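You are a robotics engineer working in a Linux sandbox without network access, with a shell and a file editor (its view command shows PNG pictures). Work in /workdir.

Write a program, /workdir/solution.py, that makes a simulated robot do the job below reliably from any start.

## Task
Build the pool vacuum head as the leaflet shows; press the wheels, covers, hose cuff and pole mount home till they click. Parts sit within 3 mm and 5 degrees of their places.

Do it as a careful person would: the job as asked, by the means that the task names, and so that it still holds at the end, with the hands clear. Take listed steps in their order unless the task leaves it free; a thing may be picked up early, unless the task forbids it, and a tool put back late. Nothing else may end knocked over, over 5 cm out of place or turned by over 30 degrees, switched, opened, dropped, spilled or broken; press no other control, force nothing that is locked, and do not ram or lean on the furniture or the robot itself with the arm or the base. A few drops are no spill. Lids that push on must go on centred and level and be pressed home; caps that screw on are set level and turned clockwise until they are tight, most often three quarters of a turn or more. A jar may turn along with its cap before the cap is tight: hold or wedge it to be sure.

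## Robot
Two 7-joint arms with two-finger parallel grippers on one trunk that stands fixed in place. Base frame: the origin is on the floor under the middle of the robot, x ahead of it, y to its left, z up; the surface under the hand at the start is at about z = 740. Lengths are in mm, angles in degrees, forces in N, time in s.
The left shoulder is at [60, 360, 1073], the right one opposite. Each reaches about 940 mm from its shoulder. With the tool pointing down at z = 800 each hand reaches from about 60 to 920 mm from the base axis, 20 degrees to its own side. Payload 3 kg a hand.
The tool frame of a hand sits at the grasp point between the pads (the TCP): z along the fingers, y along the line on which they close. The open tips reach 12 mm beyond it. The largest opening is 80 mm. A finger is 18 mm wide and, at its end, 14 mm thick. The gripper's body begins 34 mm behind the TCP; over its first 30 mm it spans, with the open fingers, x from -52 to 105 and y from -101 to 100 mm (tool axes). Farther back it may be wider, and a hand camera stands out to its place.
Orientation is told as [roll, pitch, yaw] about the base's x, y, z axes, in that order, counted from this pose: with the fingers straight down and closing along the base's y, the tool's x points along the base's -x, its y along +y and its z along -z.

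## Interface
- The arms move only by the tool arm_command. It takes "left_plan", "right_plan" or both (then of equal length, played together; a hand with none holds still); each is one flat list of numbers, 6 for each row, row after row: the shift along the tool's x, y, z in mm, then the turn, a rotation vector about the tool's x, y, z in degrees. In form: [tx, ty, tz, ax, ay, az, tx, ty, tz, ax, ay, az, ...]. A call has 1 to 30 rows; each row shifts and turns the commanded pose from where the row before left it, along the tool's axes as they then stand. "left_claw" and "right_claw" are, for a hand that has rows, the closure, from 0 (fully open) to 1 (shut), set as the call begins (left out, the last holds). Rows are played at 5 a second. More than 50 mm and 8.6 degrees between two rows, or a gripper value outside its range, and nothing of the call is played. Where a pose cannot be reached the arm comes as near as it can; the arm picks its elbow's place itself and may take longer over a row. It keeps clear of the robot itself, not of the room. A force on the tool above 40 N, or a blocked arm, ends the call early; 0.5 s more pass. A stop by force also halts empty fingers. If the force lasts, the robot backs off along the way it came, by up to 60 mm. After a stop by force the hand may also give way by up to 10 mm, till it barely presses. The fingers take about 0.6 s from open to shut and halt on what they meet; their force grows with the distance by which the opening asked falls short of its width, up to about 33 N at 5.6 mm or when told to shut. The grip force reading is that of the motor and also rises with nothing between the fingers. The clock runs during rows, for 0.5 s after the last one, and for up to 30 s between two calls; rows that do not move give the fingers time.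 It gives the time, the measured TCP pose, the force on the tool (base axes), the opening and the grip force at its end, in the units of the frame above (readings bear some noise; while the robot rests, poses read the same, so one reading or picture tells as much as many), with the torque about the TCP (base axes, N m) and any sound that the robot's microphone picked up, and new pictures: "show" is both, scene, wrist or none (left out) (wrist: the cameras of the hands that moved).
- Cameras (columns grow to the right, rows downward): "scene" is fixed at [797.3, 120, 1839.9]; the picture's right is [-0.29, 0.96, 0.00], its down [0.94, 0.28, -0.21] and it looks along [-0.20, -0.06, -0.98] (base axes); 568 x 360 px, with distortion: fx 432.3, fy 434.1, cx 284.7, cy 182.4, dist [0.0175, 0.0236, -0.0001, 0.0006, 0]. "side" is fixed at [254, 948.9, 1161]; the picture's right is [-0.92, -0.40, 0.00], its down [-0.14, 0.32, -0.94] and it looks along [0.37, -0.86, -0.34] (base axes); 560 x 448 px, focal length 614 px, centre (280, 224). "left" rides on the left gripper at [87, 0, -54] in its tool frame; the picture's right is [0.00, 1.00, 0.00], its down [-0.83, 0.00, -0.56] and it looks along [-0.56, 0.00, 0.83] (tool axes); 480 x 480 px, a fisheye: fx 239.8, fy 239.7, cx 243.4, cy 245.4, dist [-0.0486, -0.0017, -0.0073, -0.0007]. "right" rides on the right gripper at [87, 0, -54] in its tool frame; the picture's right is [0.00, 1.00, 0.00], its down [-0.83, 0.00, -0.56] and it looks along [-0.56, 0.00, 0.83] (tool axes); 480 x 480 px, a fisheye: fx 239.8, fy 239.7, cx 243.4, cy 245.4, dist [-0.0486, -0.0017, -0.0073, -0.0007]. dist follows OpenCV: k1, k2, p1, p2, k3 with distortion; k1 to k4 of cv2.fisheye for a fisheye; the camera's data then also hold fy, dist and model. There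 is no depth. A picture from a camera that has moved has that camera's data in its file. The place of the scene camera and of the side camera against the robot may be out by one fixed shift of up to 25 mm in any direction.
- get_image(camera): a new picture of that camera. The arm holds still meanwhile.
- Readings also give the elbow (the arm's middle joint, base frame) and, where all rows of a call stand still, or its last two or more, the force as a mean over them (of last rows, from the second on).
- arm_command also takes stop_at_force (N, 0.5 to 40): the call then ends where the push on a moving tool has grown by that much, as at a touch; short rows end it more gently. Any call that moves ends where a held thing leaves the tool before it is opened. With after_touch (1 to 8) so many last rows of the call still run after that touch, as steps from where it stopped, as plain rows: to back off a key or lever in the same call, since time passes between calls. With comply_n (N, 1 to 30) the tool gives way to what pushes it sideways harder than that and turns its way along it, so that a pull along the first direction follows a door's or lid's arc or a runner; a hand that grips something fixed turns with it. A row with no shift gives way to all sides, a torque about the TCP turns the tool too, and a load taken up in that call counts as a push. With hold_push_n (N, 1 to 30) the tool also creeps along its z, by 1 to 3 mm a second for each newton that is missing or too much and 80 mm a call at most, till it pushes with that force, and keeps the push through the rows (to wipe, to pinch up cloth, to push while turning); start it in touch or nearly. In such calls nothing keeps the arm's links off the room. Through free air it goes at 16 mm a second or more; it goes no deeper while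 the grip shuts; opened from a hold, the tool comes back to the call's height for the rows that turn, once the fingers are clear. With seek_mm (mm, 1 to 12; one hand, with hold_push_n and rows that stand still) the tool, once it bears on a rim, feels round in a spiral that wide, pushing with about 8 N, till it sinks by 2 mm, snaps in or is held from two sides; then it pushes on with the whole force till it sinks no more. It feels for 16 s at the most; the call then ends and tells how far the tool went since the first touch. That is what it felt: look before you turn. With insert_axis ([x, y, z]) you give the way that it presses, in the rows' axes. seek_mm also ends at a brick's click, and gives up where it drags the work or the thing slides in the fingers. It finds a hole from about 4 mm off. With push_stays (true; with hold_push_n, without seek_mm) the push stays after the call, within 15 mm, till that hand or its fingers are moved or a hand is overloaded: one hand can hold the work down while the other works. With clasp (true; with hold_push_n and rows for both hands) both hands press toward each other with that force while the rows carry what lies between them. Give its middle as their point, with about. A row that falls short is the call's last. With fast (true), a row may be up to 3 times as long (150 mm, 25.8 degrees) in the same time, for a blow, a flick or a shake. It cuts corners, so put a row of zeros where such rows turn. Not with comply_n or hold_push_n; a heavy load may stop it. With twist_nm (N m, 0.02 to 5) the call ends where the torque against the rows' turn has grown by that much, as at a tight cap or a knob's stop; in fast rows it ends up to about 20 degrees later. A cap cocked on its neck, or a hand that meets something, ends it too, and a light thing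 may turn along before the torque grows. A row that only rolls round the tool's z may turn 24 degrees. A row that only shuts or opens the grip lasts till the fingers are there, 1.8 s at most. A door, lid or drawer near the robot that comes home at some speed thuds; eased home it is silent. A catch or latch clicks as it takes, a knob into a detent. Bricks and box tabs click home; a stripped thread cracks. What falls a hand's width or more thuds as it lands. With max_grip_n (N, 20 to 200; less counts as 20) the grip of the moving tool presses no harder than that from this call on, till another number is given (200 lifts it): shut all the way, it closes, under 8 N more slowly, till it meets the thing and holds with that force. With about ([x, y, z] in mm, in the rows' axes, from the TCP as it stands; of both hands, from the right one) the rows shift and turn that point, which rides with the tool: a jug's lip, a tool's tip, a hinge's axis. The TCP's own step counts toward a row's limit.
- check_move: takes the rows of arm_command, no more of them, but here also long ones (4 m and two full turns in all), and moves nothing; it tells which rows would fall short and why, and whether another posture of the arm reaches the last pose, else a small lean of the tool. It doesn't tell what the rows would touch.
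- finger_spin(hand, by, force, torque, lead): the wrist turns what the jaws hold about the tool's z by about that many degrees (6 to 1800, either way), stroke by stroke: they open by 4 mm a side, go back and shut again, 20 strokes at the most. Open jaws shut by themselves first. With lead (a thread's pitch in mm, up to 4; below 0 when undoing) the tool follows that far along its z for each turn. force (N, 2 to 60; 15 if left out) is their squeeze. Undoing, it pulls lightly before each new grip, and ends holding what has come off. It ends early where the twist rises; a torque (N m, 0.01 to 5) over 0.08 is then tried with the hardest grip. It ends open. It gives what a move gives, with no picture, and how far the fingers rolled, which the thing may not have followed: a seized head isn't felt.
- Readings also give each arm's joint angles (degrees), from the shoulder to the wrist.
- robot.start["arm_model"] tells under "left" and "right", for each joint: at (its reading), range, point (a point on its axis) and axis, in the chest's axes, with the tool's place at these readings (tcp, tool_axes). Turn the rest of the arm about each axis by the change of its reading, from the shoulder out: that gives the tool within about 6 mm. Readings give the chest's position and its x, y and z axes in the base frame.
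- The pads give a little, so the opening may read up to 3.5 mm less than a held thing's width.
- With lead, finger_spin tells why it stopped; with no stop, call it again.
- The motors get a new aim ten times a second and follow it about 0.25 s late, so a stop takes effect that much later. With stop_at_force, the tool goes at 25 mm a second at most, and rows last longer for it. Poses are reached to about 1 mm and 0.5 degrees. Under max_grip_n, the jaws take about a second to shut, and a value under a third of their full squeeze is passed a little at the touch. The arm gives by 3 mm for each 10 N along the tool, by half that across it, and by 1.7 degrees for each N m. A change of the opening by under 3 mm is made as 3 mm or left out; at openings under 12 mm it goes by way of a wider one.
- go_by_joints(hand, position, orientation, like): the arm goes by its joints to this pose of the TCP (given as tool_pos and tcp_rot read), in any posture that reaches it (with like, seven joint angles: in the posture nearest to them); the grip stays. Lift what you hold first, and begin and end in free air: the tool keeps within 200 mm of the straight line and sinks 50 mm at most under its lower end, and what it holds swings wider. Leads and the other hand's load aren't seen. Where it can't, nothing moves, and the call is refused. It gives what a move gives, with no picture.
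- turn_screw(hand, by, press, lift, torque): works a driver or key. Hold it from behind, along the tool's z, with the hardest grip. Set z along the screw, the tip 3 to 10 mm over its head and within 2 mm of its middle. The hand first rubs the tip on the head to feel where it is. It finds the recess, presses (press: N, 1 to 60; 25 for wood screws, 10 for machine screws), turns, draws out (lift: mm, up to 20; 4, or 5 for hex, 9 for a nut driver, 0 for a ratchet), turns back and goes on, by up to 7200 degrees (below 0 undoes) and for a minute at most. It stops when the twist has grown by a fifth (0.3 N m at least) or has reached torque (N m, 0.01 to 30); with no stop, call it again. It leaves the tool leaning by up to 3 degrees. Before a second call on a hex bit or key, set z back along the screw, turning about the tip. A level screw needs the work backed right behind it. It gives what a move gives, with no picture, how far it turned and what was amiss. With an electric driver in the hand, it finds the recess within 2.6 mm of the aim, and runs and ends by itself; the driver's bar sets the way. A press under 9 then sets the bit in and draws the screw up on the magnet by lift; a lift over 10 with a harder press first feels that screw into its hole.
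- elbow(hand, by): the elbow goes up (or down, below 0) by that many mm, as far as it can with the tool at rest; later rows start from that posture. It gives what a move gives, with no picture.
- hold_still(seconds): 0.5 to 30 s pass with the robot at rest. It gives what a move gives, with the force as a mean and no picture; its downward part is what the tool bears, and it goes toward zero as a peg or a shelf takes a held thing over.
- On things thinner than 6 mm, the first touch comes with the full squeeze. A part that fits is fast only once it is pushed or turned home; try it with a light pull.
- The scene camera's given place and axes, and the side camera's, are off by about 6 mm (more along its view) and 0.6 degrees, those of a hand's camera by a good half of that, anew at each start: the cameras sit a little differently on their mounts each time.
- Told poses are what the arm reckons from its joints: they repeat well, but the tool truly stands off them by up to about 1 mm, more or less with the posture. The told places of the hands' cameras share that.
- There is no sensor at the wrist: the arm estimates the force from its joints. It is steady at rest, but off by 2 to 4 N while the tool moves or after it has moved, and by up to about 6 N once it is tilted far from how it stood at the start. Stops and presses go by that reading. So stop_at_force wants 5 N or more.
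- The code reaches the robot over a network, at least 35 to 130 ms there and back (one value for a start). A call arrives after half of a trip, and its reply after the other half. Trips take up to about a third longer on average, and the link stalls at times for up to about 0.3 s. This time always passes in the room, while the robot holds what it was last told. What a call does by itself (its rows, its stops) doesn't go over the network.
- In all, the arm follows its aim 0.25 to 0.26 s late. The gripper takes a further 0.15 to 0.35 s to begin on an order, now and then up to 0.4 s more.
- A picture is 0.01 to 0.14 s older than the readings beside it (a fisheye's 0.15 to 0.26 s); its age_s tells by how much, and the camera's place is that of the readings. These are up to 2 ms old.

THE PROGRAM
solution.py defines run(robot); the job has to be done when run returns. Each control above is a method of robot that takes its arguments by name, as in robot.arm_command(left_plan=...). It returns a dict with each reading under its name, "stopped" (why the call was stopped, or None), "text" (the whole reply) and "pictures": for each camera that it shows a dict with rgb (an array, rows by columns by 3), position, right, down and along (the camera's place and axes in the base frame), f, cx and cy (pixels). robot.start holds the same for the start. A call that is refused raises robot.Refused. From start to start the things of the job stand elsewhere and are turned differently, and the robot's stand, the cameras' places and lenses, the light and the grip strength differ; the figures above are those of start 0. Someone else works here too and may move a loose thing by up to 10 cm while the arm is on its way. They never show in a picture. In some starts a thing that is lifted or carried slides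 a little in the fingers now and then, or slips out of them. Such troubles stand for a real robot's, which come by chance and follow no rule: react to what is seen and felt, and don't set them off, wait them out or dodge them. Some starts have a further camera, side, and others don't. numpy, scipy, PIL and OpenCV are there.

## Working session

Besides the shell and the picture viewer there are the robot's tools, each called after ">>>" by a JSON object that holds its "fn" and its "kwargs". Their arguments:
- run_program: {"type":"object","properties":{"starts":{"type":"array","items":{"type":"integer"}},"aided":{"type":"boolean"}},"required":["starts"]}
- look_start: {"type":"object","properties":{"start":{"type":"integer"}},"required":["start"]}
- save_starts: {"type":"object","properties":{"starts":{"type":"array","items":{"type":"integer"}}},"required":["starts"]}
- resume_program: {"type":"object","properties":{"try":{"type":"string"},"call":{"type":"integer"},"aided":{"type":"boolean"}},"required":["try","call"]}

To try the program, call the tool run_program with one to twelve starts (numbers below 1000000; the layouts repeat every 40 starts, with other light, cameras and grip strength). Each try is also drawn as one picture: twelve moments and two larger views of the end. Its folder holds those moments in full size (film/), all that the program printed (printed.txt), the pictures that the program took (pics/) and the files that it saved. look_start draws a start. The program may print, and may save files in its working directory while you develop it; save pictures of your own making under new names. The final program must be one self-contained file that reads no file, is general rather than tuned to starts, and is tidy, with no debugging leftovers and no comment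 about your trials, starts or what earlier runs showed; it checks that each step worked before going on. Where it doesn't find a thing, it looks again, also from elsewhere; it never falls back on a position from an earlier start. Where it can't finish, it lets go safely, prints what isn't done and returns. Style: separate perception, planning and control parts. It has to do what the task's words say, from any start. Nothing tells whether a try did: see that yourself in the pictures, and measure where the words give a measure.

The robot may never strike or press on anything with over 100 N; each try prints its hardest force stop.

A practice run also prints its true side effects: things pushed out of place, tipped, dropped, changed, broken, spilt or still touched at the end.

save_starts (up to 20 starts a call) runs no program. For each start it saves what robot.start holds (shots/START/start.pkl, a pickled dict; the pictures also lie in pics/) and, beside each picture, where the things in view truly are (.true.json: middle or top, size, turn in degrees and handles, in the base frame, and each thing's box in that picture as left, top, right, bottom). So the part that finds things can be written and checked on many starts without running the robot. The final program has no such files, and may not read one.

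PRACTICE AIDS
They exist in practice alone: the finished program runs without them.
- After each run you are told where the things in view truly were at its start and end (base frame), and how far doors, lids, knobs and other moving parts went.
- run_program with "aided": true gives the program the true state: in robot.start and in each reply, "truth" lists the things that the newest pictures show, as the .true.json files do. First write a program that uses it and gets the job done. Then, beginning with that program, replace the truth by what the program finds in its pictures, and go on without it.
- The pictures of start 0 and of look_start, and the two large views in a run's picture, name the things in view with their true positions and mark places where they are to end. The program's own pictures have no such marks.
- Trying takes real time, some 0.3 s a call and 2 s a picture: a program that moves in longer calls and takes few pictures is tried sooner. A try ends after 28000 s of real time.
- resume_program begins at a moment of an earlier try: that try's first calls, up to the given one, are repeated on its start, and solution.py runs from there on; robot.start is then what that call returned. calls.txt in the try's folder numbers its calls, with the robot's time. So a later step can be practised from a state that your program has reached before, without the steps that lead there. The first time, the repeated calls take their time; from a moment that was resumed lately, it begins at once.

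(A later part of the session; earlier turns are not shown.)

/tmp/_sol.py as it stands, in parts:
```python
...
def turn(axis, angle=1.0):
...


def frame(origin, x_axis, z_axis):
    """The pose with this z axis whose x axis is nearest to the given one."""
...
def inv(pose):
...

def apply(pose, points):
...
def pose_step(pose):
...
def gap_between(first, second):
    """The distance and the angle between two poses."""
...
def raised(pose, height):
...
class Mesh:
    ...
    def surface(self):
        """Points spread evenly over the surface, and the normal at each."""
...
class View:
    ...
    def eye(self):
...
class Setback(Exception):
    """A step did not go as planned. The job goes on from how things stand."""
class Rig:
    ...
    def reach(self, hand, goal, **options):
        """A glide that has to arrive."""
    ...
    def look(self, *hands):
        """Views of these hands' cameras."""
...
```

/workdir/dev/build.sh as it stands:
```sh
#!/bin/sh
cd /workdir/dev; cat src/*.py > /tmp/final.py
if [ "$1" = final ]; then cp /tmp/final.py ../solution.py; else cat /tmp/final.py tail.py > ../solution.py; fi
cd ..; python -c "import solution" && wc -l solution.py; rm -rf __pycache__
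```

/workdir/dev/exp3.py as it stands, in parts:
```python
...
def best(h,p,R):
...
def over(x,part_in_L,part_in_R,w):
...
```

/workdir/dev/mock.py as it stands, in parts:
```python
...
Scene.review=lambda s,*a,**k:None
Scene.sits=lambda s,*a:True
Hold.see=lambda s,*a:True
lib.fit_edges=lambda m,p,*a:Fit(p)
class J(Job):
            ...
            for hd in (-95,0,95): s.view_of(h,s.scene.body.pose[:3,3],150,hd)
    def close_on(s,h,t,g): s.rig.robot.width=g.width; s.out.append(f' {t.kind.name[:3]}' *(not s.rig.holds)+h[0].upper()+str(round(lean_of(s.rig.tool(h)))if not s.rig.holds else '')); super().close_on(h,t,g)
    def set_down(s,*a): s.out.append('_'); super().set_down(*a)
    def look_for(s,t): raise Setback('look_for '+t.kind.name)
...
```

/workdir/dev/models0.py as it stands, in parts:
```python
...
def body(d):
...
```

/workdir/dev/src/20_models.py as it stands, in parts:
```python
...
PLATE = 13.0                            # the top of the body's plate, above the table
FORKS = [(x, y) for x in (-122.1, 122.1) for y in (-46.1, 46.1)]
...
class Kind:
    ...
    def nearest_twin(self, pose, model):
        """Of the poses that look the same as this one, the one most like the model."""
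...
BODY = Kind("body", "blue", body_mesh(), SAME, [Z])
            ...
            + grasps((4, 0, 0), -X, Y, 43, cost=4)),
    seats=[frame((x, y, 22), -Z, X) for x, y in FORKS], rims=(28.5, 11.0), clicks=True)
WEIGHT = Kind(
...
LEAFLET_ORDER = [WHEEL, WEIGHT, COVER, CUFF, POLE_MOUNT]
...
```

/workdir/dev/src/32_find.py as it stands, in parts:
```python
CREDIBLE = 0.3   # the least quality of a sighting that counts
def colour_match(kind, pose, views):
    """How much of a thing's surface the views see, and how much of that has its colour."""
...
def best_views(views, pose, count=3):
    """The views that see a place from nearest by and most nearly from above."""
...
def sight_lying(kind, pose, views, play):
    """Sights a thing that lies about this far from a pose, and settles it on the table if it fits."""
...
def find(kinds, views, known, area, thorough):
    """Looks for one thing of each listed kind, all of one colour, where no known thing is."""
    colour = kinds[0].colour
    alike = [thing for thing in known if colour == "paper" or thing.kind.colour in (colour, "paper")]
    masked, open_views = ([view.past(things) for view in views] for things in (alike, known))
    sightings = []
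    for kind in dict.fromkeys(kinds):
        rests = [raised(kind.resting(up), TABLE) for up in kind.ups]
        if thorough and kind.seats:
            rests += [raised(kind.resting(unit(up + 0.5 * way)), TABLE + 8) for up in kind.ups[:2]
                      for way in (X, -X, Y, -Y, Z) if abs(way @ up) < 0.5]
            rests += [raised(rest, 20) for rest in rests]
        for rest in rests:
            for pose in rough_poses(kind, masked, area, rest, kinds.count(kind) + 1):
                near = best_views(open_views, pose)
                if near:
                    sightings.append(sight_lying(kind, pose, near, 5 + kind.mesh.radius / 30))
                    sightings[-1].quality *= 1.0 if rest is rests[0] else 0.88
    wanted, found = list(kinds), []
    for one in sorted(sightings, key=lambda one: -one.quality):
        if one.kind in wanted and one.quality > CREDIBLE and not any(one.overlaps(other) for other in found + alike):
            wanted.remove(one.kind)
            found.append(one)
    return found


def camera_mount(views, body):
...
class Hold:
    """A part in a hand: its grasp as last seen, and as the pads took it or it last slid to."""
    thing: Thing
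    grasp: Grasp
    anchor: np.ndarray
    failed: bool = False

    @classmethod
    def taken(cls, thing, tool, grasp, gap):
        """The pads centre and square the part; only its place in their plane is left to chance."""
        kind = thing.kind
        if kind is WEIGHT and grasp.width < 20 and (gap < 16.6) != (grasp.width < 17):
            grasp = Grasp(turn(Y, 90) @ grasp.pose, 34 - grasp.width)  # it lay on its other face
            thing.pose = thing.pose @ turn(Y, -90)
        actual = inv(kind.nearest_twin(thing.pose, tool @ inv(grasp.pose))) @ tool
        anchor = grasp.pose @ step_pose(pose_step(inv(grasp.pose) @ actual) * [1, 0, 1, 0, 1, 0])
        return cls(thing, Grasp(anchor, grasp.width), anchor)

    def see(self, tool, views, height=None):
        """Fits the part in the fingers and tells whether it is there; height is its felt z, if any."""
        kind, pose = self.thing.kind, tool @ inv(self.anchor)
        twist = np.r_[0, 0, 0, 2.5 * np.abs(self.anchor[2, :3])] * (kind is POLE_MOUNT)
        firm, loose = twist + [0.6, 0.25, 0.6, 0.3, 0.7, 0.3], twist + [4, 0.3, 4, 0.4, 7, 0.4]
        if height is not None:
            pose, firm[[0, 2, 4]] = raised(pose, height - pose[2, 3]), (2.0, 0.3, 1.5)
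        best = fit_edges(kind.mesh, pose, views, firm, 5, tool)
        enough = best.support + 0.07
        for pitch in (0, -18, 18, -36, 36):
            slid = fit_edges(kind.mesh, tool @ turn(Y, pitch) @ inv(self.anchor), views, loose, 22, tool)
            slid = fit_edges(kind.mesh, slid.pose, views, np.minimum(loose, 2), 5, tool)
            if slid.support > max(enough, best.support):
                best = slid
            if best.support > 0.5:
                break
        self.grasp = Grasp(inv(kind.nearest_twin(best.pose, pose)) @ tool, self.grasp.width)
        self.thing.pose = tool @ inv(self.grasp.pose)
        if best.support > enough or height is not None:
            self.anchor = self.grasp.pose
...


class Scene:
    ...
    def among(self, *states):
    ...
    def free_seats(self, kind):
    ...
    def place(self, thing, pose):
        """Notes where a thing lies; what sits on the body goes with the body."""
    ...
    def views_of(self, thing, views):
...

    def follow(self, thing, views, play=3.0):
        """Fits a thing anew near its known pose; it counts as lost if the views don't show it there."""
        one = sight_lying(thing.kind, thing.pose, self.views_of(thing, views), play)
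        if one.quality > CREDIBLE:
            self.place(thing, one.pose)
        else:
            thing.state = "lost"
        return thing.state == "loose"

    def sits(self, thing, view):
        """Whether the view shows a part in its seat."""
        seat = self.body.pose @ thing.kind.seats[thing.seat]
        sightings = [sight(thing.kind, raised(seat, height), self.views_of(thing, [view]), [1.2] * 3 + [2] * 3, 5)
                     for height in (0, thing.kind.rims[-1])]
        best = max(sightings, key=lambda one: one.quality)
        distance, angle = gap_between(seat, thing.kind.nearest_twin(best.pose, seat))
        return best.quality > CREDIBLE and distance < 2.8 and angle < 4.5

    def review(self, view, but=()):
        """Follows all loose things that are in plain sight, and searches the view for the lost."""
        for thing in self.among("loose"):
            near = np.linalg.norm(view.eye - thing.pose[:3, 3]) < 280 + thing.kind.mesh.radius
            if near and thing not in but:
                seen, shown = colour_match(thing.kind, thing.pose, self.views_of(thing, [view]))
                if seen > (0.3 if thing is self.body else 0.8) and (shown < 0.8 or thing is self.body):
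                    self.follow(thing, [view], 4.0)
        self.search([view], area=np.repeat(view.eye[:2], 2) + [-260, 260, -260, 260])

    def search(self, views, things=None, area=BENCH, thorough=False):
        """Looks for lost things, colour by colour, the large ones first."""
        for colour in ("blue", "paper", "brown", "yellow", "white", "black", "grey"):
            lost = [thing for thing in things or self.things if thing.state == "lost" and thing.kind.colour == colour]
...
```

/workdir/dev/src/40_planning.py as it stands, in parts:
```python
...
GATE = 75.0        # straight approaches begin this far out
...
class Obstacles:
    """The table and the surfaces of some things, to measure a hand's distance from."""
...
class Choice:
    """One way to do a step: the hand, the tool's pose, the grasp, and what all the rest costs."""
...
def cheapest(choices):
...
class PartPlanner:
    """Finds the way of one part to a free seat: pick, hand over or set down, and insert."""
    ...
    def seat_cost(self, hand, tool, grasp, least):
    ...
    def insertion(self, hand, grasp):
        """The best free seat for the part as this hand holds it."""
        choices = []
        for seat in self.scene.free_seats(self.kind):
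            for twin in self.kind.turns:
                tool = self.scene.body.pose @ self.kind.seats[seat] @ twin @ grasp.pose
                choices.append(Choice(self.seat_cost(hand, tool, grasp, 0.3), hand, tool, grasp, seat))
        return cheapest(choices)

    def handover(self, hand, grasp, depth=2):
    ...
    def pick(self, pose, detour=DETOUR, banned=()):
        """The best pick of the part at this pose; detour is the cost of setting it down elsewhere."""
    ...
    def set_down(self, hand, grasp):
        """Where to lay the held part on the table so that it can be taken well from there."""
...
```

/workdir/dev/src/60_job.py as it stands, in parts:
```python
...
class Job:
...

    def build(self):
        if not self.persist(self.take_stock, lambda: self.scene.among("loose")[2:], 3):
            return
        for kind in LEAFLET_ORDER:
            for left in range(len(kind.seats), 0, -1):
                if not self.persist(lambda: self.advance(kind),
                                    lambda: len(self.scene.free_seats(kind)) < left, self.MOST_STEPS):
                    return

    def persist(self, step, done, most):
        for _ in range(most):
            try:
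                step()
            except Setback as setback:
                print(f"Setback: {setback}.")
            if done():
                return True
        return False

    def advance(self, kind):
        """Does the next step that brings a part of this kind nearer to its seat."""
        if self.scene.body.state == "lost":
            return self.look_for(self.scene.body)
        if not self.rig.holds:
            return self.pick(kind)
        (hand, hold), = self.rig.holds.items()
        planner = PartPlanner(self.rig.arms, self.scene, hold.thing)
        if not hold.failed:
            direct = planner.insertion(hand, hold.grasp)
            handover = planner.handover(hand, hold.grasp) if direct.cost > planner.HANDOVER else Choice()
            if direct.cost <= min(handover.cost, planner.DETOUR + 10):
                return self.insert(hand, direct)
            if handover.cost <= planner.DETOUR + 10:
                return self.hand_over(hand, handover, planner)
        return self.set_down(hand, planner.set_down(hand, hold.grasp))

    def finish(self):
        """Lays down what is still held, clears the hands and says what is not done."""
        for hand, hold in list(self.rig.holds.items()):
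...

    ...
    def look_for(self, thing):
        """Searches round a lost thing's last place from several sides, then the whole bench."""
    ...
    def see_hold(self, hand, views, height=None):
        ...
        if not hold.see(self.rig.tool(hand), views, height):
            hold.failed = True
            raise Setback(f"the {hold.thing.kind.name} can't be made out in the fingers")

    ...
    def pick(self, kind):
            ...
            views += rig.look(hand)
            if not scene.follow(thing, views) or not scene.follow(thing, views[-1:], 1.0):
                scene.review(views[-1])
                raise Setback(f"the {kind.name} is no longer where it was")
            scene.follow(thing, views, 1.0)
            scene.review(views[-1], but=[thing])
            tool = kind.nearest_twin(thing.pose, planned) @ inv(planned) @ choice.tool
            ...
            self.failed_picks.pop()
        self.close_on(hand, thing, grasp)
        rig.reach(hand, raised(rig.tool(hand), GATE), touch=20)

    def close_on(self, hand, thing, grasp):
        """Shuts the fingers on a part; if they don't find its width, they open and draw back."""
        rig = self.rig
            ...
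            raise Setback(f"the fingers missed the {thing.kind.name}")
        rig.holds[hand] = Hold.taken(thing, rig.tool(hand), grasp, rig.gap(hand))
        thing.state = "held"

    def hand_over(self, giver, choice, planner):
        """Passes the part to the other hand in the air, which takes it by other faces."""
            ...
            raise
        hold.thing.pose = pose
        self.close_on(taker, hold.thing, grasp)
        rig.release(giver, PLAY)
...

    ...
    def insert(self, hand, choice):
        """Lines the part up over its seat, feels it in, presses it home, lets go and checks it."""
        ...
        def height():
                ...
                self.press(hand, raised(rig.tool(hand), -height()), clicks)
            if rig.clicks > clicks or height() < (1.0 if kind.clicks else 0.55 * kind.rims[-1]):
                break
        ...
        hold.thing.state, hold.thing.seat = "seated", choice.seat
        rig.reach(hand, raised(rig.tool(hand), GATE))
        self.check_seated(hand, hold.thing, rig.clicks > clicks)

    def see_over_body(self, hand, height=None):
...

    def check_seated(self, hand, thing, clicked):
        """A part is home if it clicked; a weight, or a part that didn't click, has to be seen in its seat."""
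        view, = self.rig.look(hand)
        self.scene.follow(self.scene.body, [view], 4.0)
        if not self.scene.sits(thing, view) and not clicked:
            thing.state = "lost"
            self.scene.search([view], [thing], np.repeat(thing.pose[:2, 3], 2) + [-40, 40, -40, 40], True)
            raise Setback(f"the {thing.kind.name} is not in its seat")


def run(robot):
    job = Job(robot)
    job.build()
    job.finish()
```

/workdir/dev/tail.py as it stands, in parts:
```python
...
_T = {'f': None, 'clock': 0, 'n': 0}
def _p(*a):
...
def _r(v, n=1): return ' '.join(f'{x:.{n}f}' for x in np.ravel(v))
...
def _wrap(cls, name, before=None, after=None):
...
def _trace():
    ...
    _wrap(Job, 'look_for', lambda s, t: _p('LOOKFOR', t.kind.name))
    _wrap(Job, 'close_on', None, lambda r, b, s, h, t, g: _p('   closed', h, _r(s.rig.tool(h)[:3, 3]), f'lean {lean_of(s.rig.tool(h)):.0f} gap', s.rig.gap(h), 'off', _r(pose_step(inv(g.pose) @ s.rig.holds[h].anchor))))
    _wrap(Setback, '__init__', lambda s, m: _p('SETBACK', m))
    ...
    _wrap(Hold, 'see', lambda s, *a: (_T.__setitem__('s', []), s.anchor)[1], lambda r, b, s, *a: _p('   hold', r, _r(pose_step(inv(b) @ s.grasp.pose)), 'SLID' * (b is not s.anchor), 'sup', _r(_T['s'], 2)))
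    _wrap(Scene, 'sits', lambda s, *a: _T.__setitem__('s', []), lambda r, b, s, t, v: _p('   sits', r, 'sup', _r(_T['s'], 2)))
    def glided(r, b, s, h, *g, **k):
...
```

```bash
cd /workdir/dev; git init -q 2>/dev/null; git add -A >/dev/null 2>&1; git commit -qm "first full version" 2>&1 | tail -1; cp -r src /tmp/src_v1
python - <<'EOF'
import re
def sub(path, old, new, count=1):
    s=open(path).read(); assert s.count(old)>=1, (path, old); open(path,'w').write(s.replace(old,new,count))
sub('src/20_models.py','seats=[frame((x, y, 22), -Z, X) for x, y in FORKS], rims=(28.5, 11.0), clicks=True)','seats=[frame((x, y, 22.6), -Z, X) for x, y in FORKS], rims=(28.0, 10.4), clicks=True)')

f='src/32_find.py'
sub(f,'''                return True
        return False


def sight(''','''                return True
        return False

    def sinks_into(self, body):
        """Whether the part would reach well into the table or into the body's plate."""
        corners = apply(inv(body.pose) @ self.pose, self.kind.mesh.corners)
        over_plate = (np.abs(corners[:, :2]) < (146, 76)).all(1)
        over_slot = (np.abs(np.abs(corners[:, :2]) - FORKS[-1]) < (12, 26)).all(1)
        return (corners[:, 2] - PLATE * (over_plate & ~over_slot)).min() < -3.5


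def sight(''')
sub(f,'''    sightings = []
    for kind in dict.fromkeys(kinds):
        rests''','''    body = next((thing for thing in known if thing.kind is BODY), None)
    sightings = []
    for kind in dict.fromkeys(kinds):
        rests''')
sub(f,'''                    sightings[-1].quality *= 1.0 if rest is rests[0] else 0.88
''','''                    sightings[-1].quality *= 1.0 if rest is rests[0] else 0.88
        for seat in kind.seats if body else ():
            pose = body.pose @ raised(seat, 3.0 * kind.clicks)
            seen, shown = colour_match(kind, pose, open_views)
            if seen > 0.3 and shown > 0.5:
                sightings.append(sight(kind, pose, best_views(open_views, pose), [1, 1, 2, 3, 3, 3], 6))
    if body and kinds[0].seats:
        sightings = [one for one in sightings if not one.sinks_into(body)]
''')
sub(f,'''    anchor: np.ndarray
    failed: bool = False
''','''    anchor: np.ndarray
    tries: int = 3   # how often more the part is taken onward in this grasp before it is laid down
''')
sub(f,'''    def taken(cls, thing, tool, grasp, gap):''','''    def taken(cls, thing, pose, tool, grasp, gap):''')
sub(f,'''            thing.pose = thing.pose @ turn(Y, -90)
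        actual = inv(kind.nearest_twin(thing.pose, tool @ inv(grasp.pose))) @ tool''','''            pose = pose @ turn(Y, -90)
        actual = inv(kind.nearest_twin(pose, tool @ inv(grasp.pose))) @ tool''')
sub(f,"if best.support > 0.5:","if best.support > 0.46:")
s=open(f).read()
a=s.index('    def follow(self'); b=s.index('    def search(self')
s=s[:a]+'''    def follow(self, thing, views, play=3.0):
        """Fits a thing anew near its known pose; it counts as lost if the views don't show it there."""
        one = sight_lying(thing.kind, thing.pose, self.views_of(thing, views), play)
        if one.quality > CREDIBLE:
            self.place(thing, one.pose)
        else:
            thing.state = "lost"
        return thing.state == "loose"

    def sits(self, thing, views):
        """Whether the views, taken from different heights, show a part in its seat."""
        seat = self.body.pose @ thing.kind.seats[thing.seat]
        one = sight(thing.kind, seat, self.views_of(thing, views), [1.5, 1.5, 2.5, 3, 3, 2], 8)
        distance, angle = gap_between(seat, one.pose)
        return one.quality > CREDIBLE and distance < 3 and angle < 4

    def is_missing(self, thing, view):
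        """Whether a thing's place is in plain sight and has little of its colour."""
        near = np.linalg.norm(view.eye - thing.pose[:3, 3]) < 280 + thing.kind.mesh.radius
        seen, shown = colour_match(thing.kind, thing.pose, self.views_of(thing, [view]))
        return near and seen > 0.7 and shown < 0.4

    def review(self, view, but=()):
        """Follows the body and what has left its place, and searches the view for all that is lost."""
        for thing in self.among("loose"):
            if thing not in but and (self.is_missing(thing, view) or thing is self.body and colour_match(
                    BODY, thing.pose, self.views_of(thing, [view]))[0] > 0.3):
                self.follow(thing, [view], 4.0)
        self.search([view], area=np.repeat(view.eye[:2], 2) + [-220, 220, -220, 220])

'''+s[b:]
open(f,'w').write(s)

f='src/40_planning.py'
sub(f,'''        for seat in self.scene.free_seats(self.kind):
            for twin in self.kind.turns:
                tool = self.scene.body.pose @ self.kind.seats[seat] @ twin @ grasp.pose
                choices.append(Choice(self.seat_cost(hand, tool, grasp, 0.3), hand, tool, grasp, seat))
        return cheapest(choices)
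''','''        for seat in self.open_seats:
            for twin in self.kind.turns:
                tool = self.scene.body.pose @ self.kind.seats[seat] @ twin @ grasp.pose
                choices.append(Choice(self.seat_cost(hand, tool, grasp, 0.3), hand, tool, grasp, seat))
        return cheapest(choices)

    @cached_property
    def open_seats(self):
        """The free seats that no loose thing lies in or over."""
        strays = Obstacles([thing for thing in self.scene.among("loose") if thing not in (self.thing, self.scene.body)])
        seats = {seat: apply(self.scene.body.pose @ self.kind.seats[seat], self.kind.mesh.surface[0])
                 for seat in self.scene.free_seats(self.kind)}
        return [seat for seat, points in seats.items()
                if strays.tree.query(np.vstack([points, points + 15 * Z]), distance_upper_bound=2.5)[0].min() > 2]
''')

f='src/60_job.py'
s=open(f).read()
a=s.index('    def build(self)'); b=s.index('    def finish(self)')
s=s[:a]+'''    def build(self):
        scene = self.scene
        if not self.persist(self.take_stock, lambda: scene.among("loose")[2:], 3):
            return
        for count in range(sum(len(kind.seats) for kind in LEAFLET_ORDER)):
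            if not self.persist(self.advance, lambda: len(scene.among("seated")) > count, self.MOST_STEPS):
                return

    def persist(self, step, done, most):
        """Repeats a step, whatever sets it back, till the aim is reached; tells whether it was."""
        for _ in range(most):
            try:
                step()
            except Setback as setback:
                print(f"Setback: {setback}.")
            if done():
                return True
        return False

    def advance(self):
        """Does the next step that brings the leaflet's next part nearer to its seat."""
        if self.scene.body.state == "lost":
            return self.look_for(self.scene.body)
        if not self.rig.holds:
            return self.pick(next(kind for kind in LEAFLET_ORDER if self.scene.free_seats(kind)))
        (hand, hold), = self.rig.holds.items()
        planner = PartPlanner(self.rig.arms, self.scene, hold.thing)
        hold.tries -= 1
        if hold.tries >= 0:
            direct = planner.insertion(hand, hold.grasp)
            handover = planner.handover(hand, hold.grasp) if direct.cost > planner.HANDOVER else Choice()
            if direct.cost <= min(handover.cost, planner.DETOUR + 10):
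                return self.insert(hand, direct)
            if handover.cost <= planner.DETOUR + 10:
                return self.hand_over(hand, handover, planner)
        return self.set_down(hand, planner.set_down(hand, hold.grasp))

'''+s[b:]
s=s.replace('hold.failed = True','hold.tries = 0')
open(f,'w').write(s)
sub(f,'''            if not scene.follow(thing, views) or not scene.follow(thing, views[-1:], 1.0):
                scene.review(views[-1])
                raise Setback(f"the {kind.name} is no longer where it was")
            scene.follow(thing, views, 1.0)
''','''            if not (scene.follow(thing, views[-1:]) and scene.follow(thing, views, 2.0)):
                scene.review(views[-1])
                raise Setback(f"the {kind.name} is no longer where it was")
''')
sub(f,"self.close_on(hand, thing, grasp)\n","self.close_on(hand, thing, thing.pose, grasp)\n")
sub(f,'''    def close_on(self, hand, thing, grasp):
        """Shuts the fingers on a part; if''','''    def close_on(self, hand, thing, pose, grasp):
        """Shuts the fingers on a part seen at this pose; if''')
sub(f,"Hold.taken(thing, rig.tool(hand)","Hold.taken(thing, pose, rig.tool(hand)")
sub(f,'''        hold.thing.pose = pose
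        self.close_on(taker, hold.thing, grasp)''','''        self.close_on(taker, hold.thing, pose, grasp)''')
sub(f,"height() < (1.0 if kind.clicks else 0.55 * kind.rims[-1])","height() < (1.0 if kind.clicks else 2.0)")
sub(f,'''        rig.reach(hand, raised(rig.tool(hand), GATE))
        self.check_seated(hand, hold.thing, rig.clicks > clicks)
''','''        self.check_seated(hand, hold.thing, rig.clicks > clicks)
''')
s=open(f).read()
a=s.index('    def check_seated'); b=s.index('def run(')
s=s[:a]+'''    def check_seated(self, hand, thing, clicked):
        """Lifts the open hand off a part. It has to be there, and if it didn't click, be seen to lie deep."""
        rig, scene = self.rig, self.scene
        views = [] if clicked else rig.look(hand)
        rig.reach(hand, raised(rig.tool(hand), GATE))
        views += rig.look(hand)
        scene.follow(scene.body, views[-1:], 4.0)
        if scene.is_missing(thing, views[-1]) if clicked else not scene.sits(thing, views):
            thing.state = "lost"
            scene.search(views, [thing], np.repeat(thing.pose[:2, 3], 2) + [-40, 40, -40, 40], True)
            raise Setback(f"the {thing.kind.name} is not in its seat")


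'''+s[b:]
open(f,'w').write(s)

sub('tail.py',"lambda r, b, s, h, t, g: _p('   closed'","lambda r, b, s, h, t, P, g: _p('   closed'")
sub('tail.py',"""    _wrap(Scene, 'sits', lambda s, *a: _T.__setitem__('s', []), lambda r, b, s, t, v: _p('   sits', r, 'sup', _r(_T['s'], 2)))""",
"""    _wrap(None, 'sight', None, lambda r, *a: _T.__setitem__('sight', r))
    _wrap(Scene, 'sits', None, lambda r, b, s, t, v: _p('   sits', r, f"q{_T['sight'].quality:.2f}", _r(pose_step(inv(s.body.pose @ t.kind.seats[t.seat]) @ _T['sight'].pose))))
    _wrap(None, 'colour_match', None, lambda r, *a: _T.__setitem__('cm', r))
    _wrap(Scene, 'is_missing', None, lambda r, b, s, t, v: (r or t.state == 'seated') and _p('   missing', t.kind.name, t.state, r, _r(_T['cm'], 2)))""")
sub('mock.py',"def close_on(s,h,t,g):","def close_on(s,h,t,P,g):")
sub('mock.py',"super().close_on(h,t,g)","super().close_on(h,t,P,g)")
sub('mock.py',"Scene.sits=lambda s,*a:True","Scene.sits=lambda s,*a:True\nScene.is_missing=lambda s,*a:False")
sub('mock.py',"def set_down(s,*a): s.out.append('_'); super().set_down(*a)","def set_down(s,h,c):\n        s.out.append('_'); t=s.rig.holds[h].thing; super().set_down(h,c); t.pose=c.tool@inv(c.grasp.pose)")
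EOF
pkill -f mock.py; grep -v built /tmp/mock.txt | tail -5; python mock.py 6 & python mock.py 20; wait; ./build.sh
```

```text
bash: line 67: git: command not found
20 34s 199 55  wheL15>1 wheL0R>1 wheL0R>1 wheR0L>1 weiL0>1 weiL0>1 weiR0>1 weiL0>1 covR0>1 covR0_
Not fitted: 1 x cover, 1 x hose cuff, 1 x pole mount.
21 36s 263 69  wheL0R>1 wheL0R>1 wheR0L>1 wheL15R>1 weiR0>1 weiR0>1 weiR0>1 weiR0>2 covR0>0 covR0>1 hosL4R>1 polL1R>1
22 36s 278 77  wheL0R>1 wheL0R>1 wheL15R>1 wheL15RL>1 weiR0>1 weiR0>1 weiL0>1 weiR0>1 covR0>0 covR0>1 hosL11R>0 polL1R>0
23 34s 266 72  wheL21>1 wheL0R>1 wheL0R>1 wheL15RL>1 weiL0>1 weiL0>1 weiR0>1 weiR0>1 covR0>1 covL0>0 hosL4R>1 polL1R>1
20 40s 269 72  wheL15>1 wheL0R>1 wheL0R>1 wheR0L>1 weiL0>1 weiL0>1 weiR0>1 weiL0>1 covR0>1 covR0_ covL0>0 hosL4R>1 polL1R>2
The vacuum head is built.
6 45s 306 88  wheL0R>1 wheL0R>1 wheR0L>1 wheL30RL>1 weiL0>1 weiL0>1 weiR0>1 weiR15>2 covR0>1 covR0_ covL0>0 hosL19RL>0 polL1R>4
The vacuum head is built.
1793 solution.py
```

>>> {"fn": "run_program", "kwargs": {"starts": [1,2,46]}}

```text
start 1: the program ran to its end; ended at 1361 s after 628 calls; force stops 0; side effects: none; picture: runs/010_start1/film.png
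truly, at the start (base frame, mm): vacuum head body middle [611.0, 71.0, 755.0], turned -92.0 degrees; ballast weight middle [516.0, -213.0, 748.0], turned 12.0 degrees; ballast weight middle [693.0, -324.0, 748.0], turned -30.0 degrees; ballast weight middle [646.0, -230.0, 748.0], turned 24.0 degrees; ballast weight middle [755.0, 76.0, 748.0], turned 35.0 degrees; wheel middle [719.0, 312.0, 754.0], turned 175.0 degrees; wheel middle [789.0, 506.0, 754.0], turned -124.0 degrees; wheel middle [699.0, 389.0, 754.0], turned 142.0 degrees; wheel middle [475.0, 164.0, 754.0], turned 169.0 degrees; weight cover middle [442.0, 50.0, 750.0], turned -155.0 degrees; weight cover middle [474.0, -313.0, 750.0], turned -61.0 degrees; hose cuff middle [828.0, 363.0, 761.0], turned 20.0 degrees; pole mount middle [409.0, 470.0, 754.0], turned 152.0 degrees; wheel holder middle [590.0, 355.0, 758.0], turned -90.0 degrees
truly, at the end (base frame, mm): vacuum head body middle [611.0, 70.0, 755.0], turned -92.0 degrees; ballast weight middle [590.0, 111.0, 762.0], turned 0.0 degrees; ballast weight middle [643.0, 1.0, 761.0], turned 88.0 degrees; ballast weight middle [575.0, 3.0, 761.0], turned 88.0 degrees; ballast weight middle [647.0, 137.0, 761.0], turned -92.0 degrees; wheel middle [653.0, -53.0, 763.0], turned -92.0 degrees; wheel middle [569.0, 193.0, 763.0], turned -92.0 degrees; wheel middle [561.0, -50.0, 763.0], turned 89.0 degrees; wheel middle [661.0, 191.0, 763.0], turned -92.0 degrees; weight cover middle [442.0, 50.0, 750.0], turned -155.0 degrees; weight cover middle [474.0, -313.0, 750.0], turned -61.0 degrees; hose cuff middle [828.0, 363.0, 761.0], turned 20.0 degrees; pole mount middle [407.0, 471.0, 754.0], turned 155.0 degrees; wheel holder middle [590.0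, 355.0, 758.0], turned -90.0 degrees
Setback: the weight slipped out of the fingers.
Setback: the weight slipped out of the fingers.
Setback: a weight is nowhere to be seen.
Setback: no weight can be taken.
Setback: a weight is nowhere to be seen.
Setback: no weight can be taken.
Setback: a weight is nowhere to be seen.
Setback: no weight can be taken.
Setback: a weight is nowhere to be seen.
Setback: no weight can be taken.
Setback: a weight is nowhere to be seen.
Setback: no weight can be taken.
Setback: a weight is nowhere to be seen.
Setback: no weight can be taken.
Setback: a weight is nowhere to be seen.
Setback: no weight can be taken.
Setback: a weight is nowhere to be seen.
Setback: no weight can be taken.
Setback: a weight is nowhere to be seen.
Setback: no weight can be taken.
Setback: a weight is nowhere to be seen.
Setback: no weight can be taken.
Setback: the weight is no longer where it was.
Setback: the way to the weight is not free.
Setback: the fingers missed the weight.
Setback: the weight is no longer where it was.
Setback: the weight is no longer where it was.
Setback: the left arm found no free way.
Setback: no weight can be taken.
Setback: the left arm found no free way.
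Setback: no weight can be taken.
Setback: the left arm found no free way.
Setback: no weight can be taken.
Setback: the left arm found no free way.
Setback: no weight can be taken.
Setback: the left arm found no free way.
Setback: no weight can be taken.
Setback: the left arm found no free way.
Setback: no weight can be taken.
Setback: the left arm found no free way.
Setback: no weight can be taken.
Not fitted: 1 x weight, 2 x cover, 1 x hose cuff, 1 x pole mount.

start 2: the program ran to its end; ended at 1455 s after 686 calls; force stops 0; side effects: none; picture: runs/010_start2/film.png
truly, at the start (base frame, mm): vacuum head body middle [603.0, 119.0, 755.0], turned -90.0 degrees; ballast weight middle [640.0, -148.0, 748.0], turned 147.0 degrees; ballast weight middle [461.0, -204.0, 748.0], turned -123.0 degrees; ballast weight middle [729.0, 19.0, 748.0], turned 152.0 degrees; ballast weight middle [639.0, -68.0, 748.0], turned -75.0 degrees; wheel middle [762.0, 325.0, 754.0], turned -18.0 degrees; wheel middle [373.0, 398.0, 754.0], turned -107.0 degrees; wheel middle [428.0, 194.0, 754.0], turned -56.0 degrees; wheel middle [419.0, 33.0, 754.0], turned -116.0 degrees; weight cover middle [611.0, -250.0, 750.0], turned -93.0 degrees; weight cover middle [488.0, -401.0, 750.0], turned 88.0 degrees; hose cuff middle [652.0, 541.0, 761.0], turned -53.0 degrees; pole mount middle [747.0, 203.0, 754.0], turned -173.0 degrees; wheel holder middle [590.0, 355.0, 758.0], turned -90.0 degrees; leaflet middle [925.0, 17.0, 873.0], turned -86.0 degrees
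truly, at the end (base frame, mm): vacuum head body middle [605.0, 118.0, 755.0], turned -90.0 degrees; ballast weight middle [571.0, 49.0, 761.0], turned -90.0 degrees; ballast weight middle [640.0, 50.0, 761.0], turned 90.0 degrees; ballast weight middle [640.0, 186.0, 761.0], turned -90.0 degrees; ballast weight middle [572.0, 186.0, 761.0], turned -90.0 degrees; wheel middle [651.0, -4.0, 763.0], turned 89.0 degrees; wheel middle [559.0, -4.0, 763.0], turned -90.0 degrees; wheel middle [560.0, 240.0, 763.0], turned -90.0 degrees; wheel middle [652.0, 240.0, 763.0], turned 90.0 degrees; weight cover middle [605.0, 50.0, 763.0], turned -90.0 degrees; weight cover middle [605.0, 186.0, 763.0], turned -90.0 degrees; hose cuff middle [579.0, 118.0, 783.0], turned 147.0 degrees; pole mount middle [649.0, 118.0, 803.0], turned -90.0 degrees; wheel holder middle [590.0, 355.0, 758.0], turned -90.0 degrees
Setback: the wheel slipped out of the fingers.
Setback: the wheel can't be brought to its seat as it is.
Setback: the weight is no longer where it was.
Setback: the weight is no longer where it was.
Setback: the weight is no longer where it was.
Setback: the weight is no longer where it was.
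Setback: the weight is no longer where it was.
Setback: the weight is no longer where it was.
Setback: the weight would not go in.
Setback: the weight slipped out of the fingers.
Setback: the pole mount has slid in the fingers.
Setback: the pole mount would not go in.
Setback: the pole mount would not go in.
Setback: the pole mount would not go in.
The vacuum head is built.

start 46: the program ran to its end; ended at 120 s after 35 calls; force stops 0; side effects: none; picture: runs/010_start46/film.png
truly, at the start (base frame, mm): vacuum head body middle [724.0, 101.0, 755.0], turned -99.0 degrees; ballast weight middle [564.0, -5.0, 748.0], turned -15.0 degrees; ballast weight middle [824.0, -137.0, 748.0], turned -104.0 degrees; ballast weight middle [482.0, 40.0, 748.0], turned 82.0 degrees; ballast weight middle [574.0, -83.0, 748.0], turned -102.0 degrees; wheel middle [525.0, 169.0, 754.0], turned 162.0 degrees; wheel middle [496.0, 441.0, 754.0], turned 149.0 degrees; wheel middle [440.0, 240.0, 754.0], turned 165.0 degrees; wheel middle [913.0, 339.0, 754.0], turned -128.0 degrees; weight cover middle [683.0, -223.0, 750.0], turned -66.0 degrees; weight cover middle [770.0, -393.0, 750.0], turned -143.0 degrees; hose cuff middle [922.0, 434.0, 761.0], turned -171.0 degrees; pole mount middle [739.0, 421.0, 754.0], turned -18.0 degrees; wheel holder middle [640.0, 355.0, 758.0], turned -90.0 degrees
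truly, at the end (base frame, mm): vacuum head body middle [724.0, 101.0, 755.0], turned -99.0 degrees; ballast weight middle [564.0, -5.0, 748.0], turned -15.0 degrees; ballast weight middle [824.0, -137.0, 748.0], turned -104.0 degrees; ballast weight middle [482.0, 40.0, 748.0], turned 82.0 degrees; ballast weight middle [574.0, -83.0, 748.0], turned -102.0 degrees; wheel middle [525.0, 169.0, 754.0], turned 162.0 degrees; wheel middle [496.0, 441.0, 754.0], turned 149.0 degrees; wheel middle [440.0, 240.0, 754.0], turned 165.0 degrees; wheel middle [913.0, 339.0, 754.0], turned -128.0 degrees; weight cover middle [683.0, -223.0, 750.0], turned -66.0 degrees; weight cover middle [770.0, -393.0, 750.0], turned -143.0 degrees; hose cuff middle [922.0, 434.0, 761.0], turned -171.0 degrees; pole mount middle [739.0, 421.0, 754.0], turned -18.0 degrees
Setback: the way to the wheel is not free.
Setback: no wheel can be taken.
Setback: no wheel can be taken.
Setback: no wheel can be taken.
Setback: no wheel can be taken.
Setback: no wheel can be taken.
Setback: no wheel can be taken.
Setback: no wheel can be taken.
Setback: no wheel can be taken.
Setback: no wheel can be taken.
Setback: no wheel can be taken.
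Setback: no wheel can be taken.
Setback: no wheel can be taken.
Setback: no wheel can be taken.
Setback: no wheel can be taken.
Setback: no wheel can be taken.
Setback: no wheel can be taken.
Setback: no wheel can be taken.
Setback: no wheel can be taken.
Setback: no wheel can be taken.
Setback: no wheel can be taken.
Setback: no wheel can be taken.
Setback: no wheel can be taken.
Setback: no wheel can be taken.
Not fitted: 4 x wheel, 4 x weight, 2 x cover, 1 x hose cuff, 1 x pole mount.
```

```bash
cd /workdir/runs/010_start46; cut -c1-330 trace.txt | head -24; tail -1 trace.txt
```

```text
  30.0 #18     find body 1  ['body 725 104 732 up -0.0 -0.0 1.0 q0.64']
  30.0 #18     find leaflet 1  ['leaflet 981 40 739 up 0.0 -0.0 1.0 q0.62']
  43.5 #24     mount 5 -0.71 -2.90 4.81 -0.19 0.30 0.13 misfit 1.4
  59.5 #31     mount 5 -1.54 -3.29 0.96 -0.07 -0.09 -0.06 misfit 2.6
  59.5 #31     follow body 3 True q0.72 725.6 103.1 732.1 d 0.9 -0.5 0.1 0.3deg
  59.5 #31     find wheel holder 1  ['wheel holder 639 356 733 up 0.0 0.0 1.0 q0.63']
  59.5 #31     find cover 2  ['cover 683 -222 742 up 0.0 -0.0 1.0 q0.59', 'cover 769 -393 742 up -0.1 -0.0 1.0 q0.56']
  59.5 #31     find wheel 5  ['wheel 525 170 747 up -0.0 -0.0 1.0 q0.62', 'wheel 495 441 750 up -0.0 0.0 1.0 q0.60', 'wheel 911 339 749 up -0.1 -0.0 1.0 q0.53', 'wheel 439 241 748 up -0.0 0.1 1.0 q0.53', 'hose cuff 919 434 754 up 1.0 0.0 -0.1 q0.37']
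  59.5 #31     find pole mount 1  ['pole mount 738 421 747 up -0.0 1.0 0.0 q0.60']
  59.5 #31     find weight 4  ['weight 564 -4 742 up -0.1 -0.0 1.0 q0.61', 'weight 574 -80 743 up 0.1 -0.0 1.0 q0.59', 'weight 481 40 747 up -0.0 0.0 1.0 q0.58', 'weight 822 -135 741 up 0.0 0.0 1.0 q0.54']
  59.5 #31  PICK wheel
  87.6 #34     follow wheel 1 True q0.59 496.4 441.4 748.7 d 1.6 0.1 -1.1 0.7deg
  87.6 #34     follow wheel 1 True q0.59 496.6 441.5 748.4 d 0.3 0.1 -0.3 0.5deg
  87.6 #34  SETBACK the way to the wheel is not free
  87.6 #34  PICK wheel
  87.6 #34  SETBACK no wheel can be taken
  87.6 #34  PICK wheel
  87.6 #34  SETBACK no wheel can be taken
  87.6 #34  PICK wheel
  87.6 #34  SETBACK no wheel can be taken
  87.6 #34  PICK wheel
  87.6 #34  SETBACK no wheel can be taken
  87.6 #34  PICK wheel
  87.6 #34  SETBACK no wheel can be taken
 119.9 #35  END cpu 106
```

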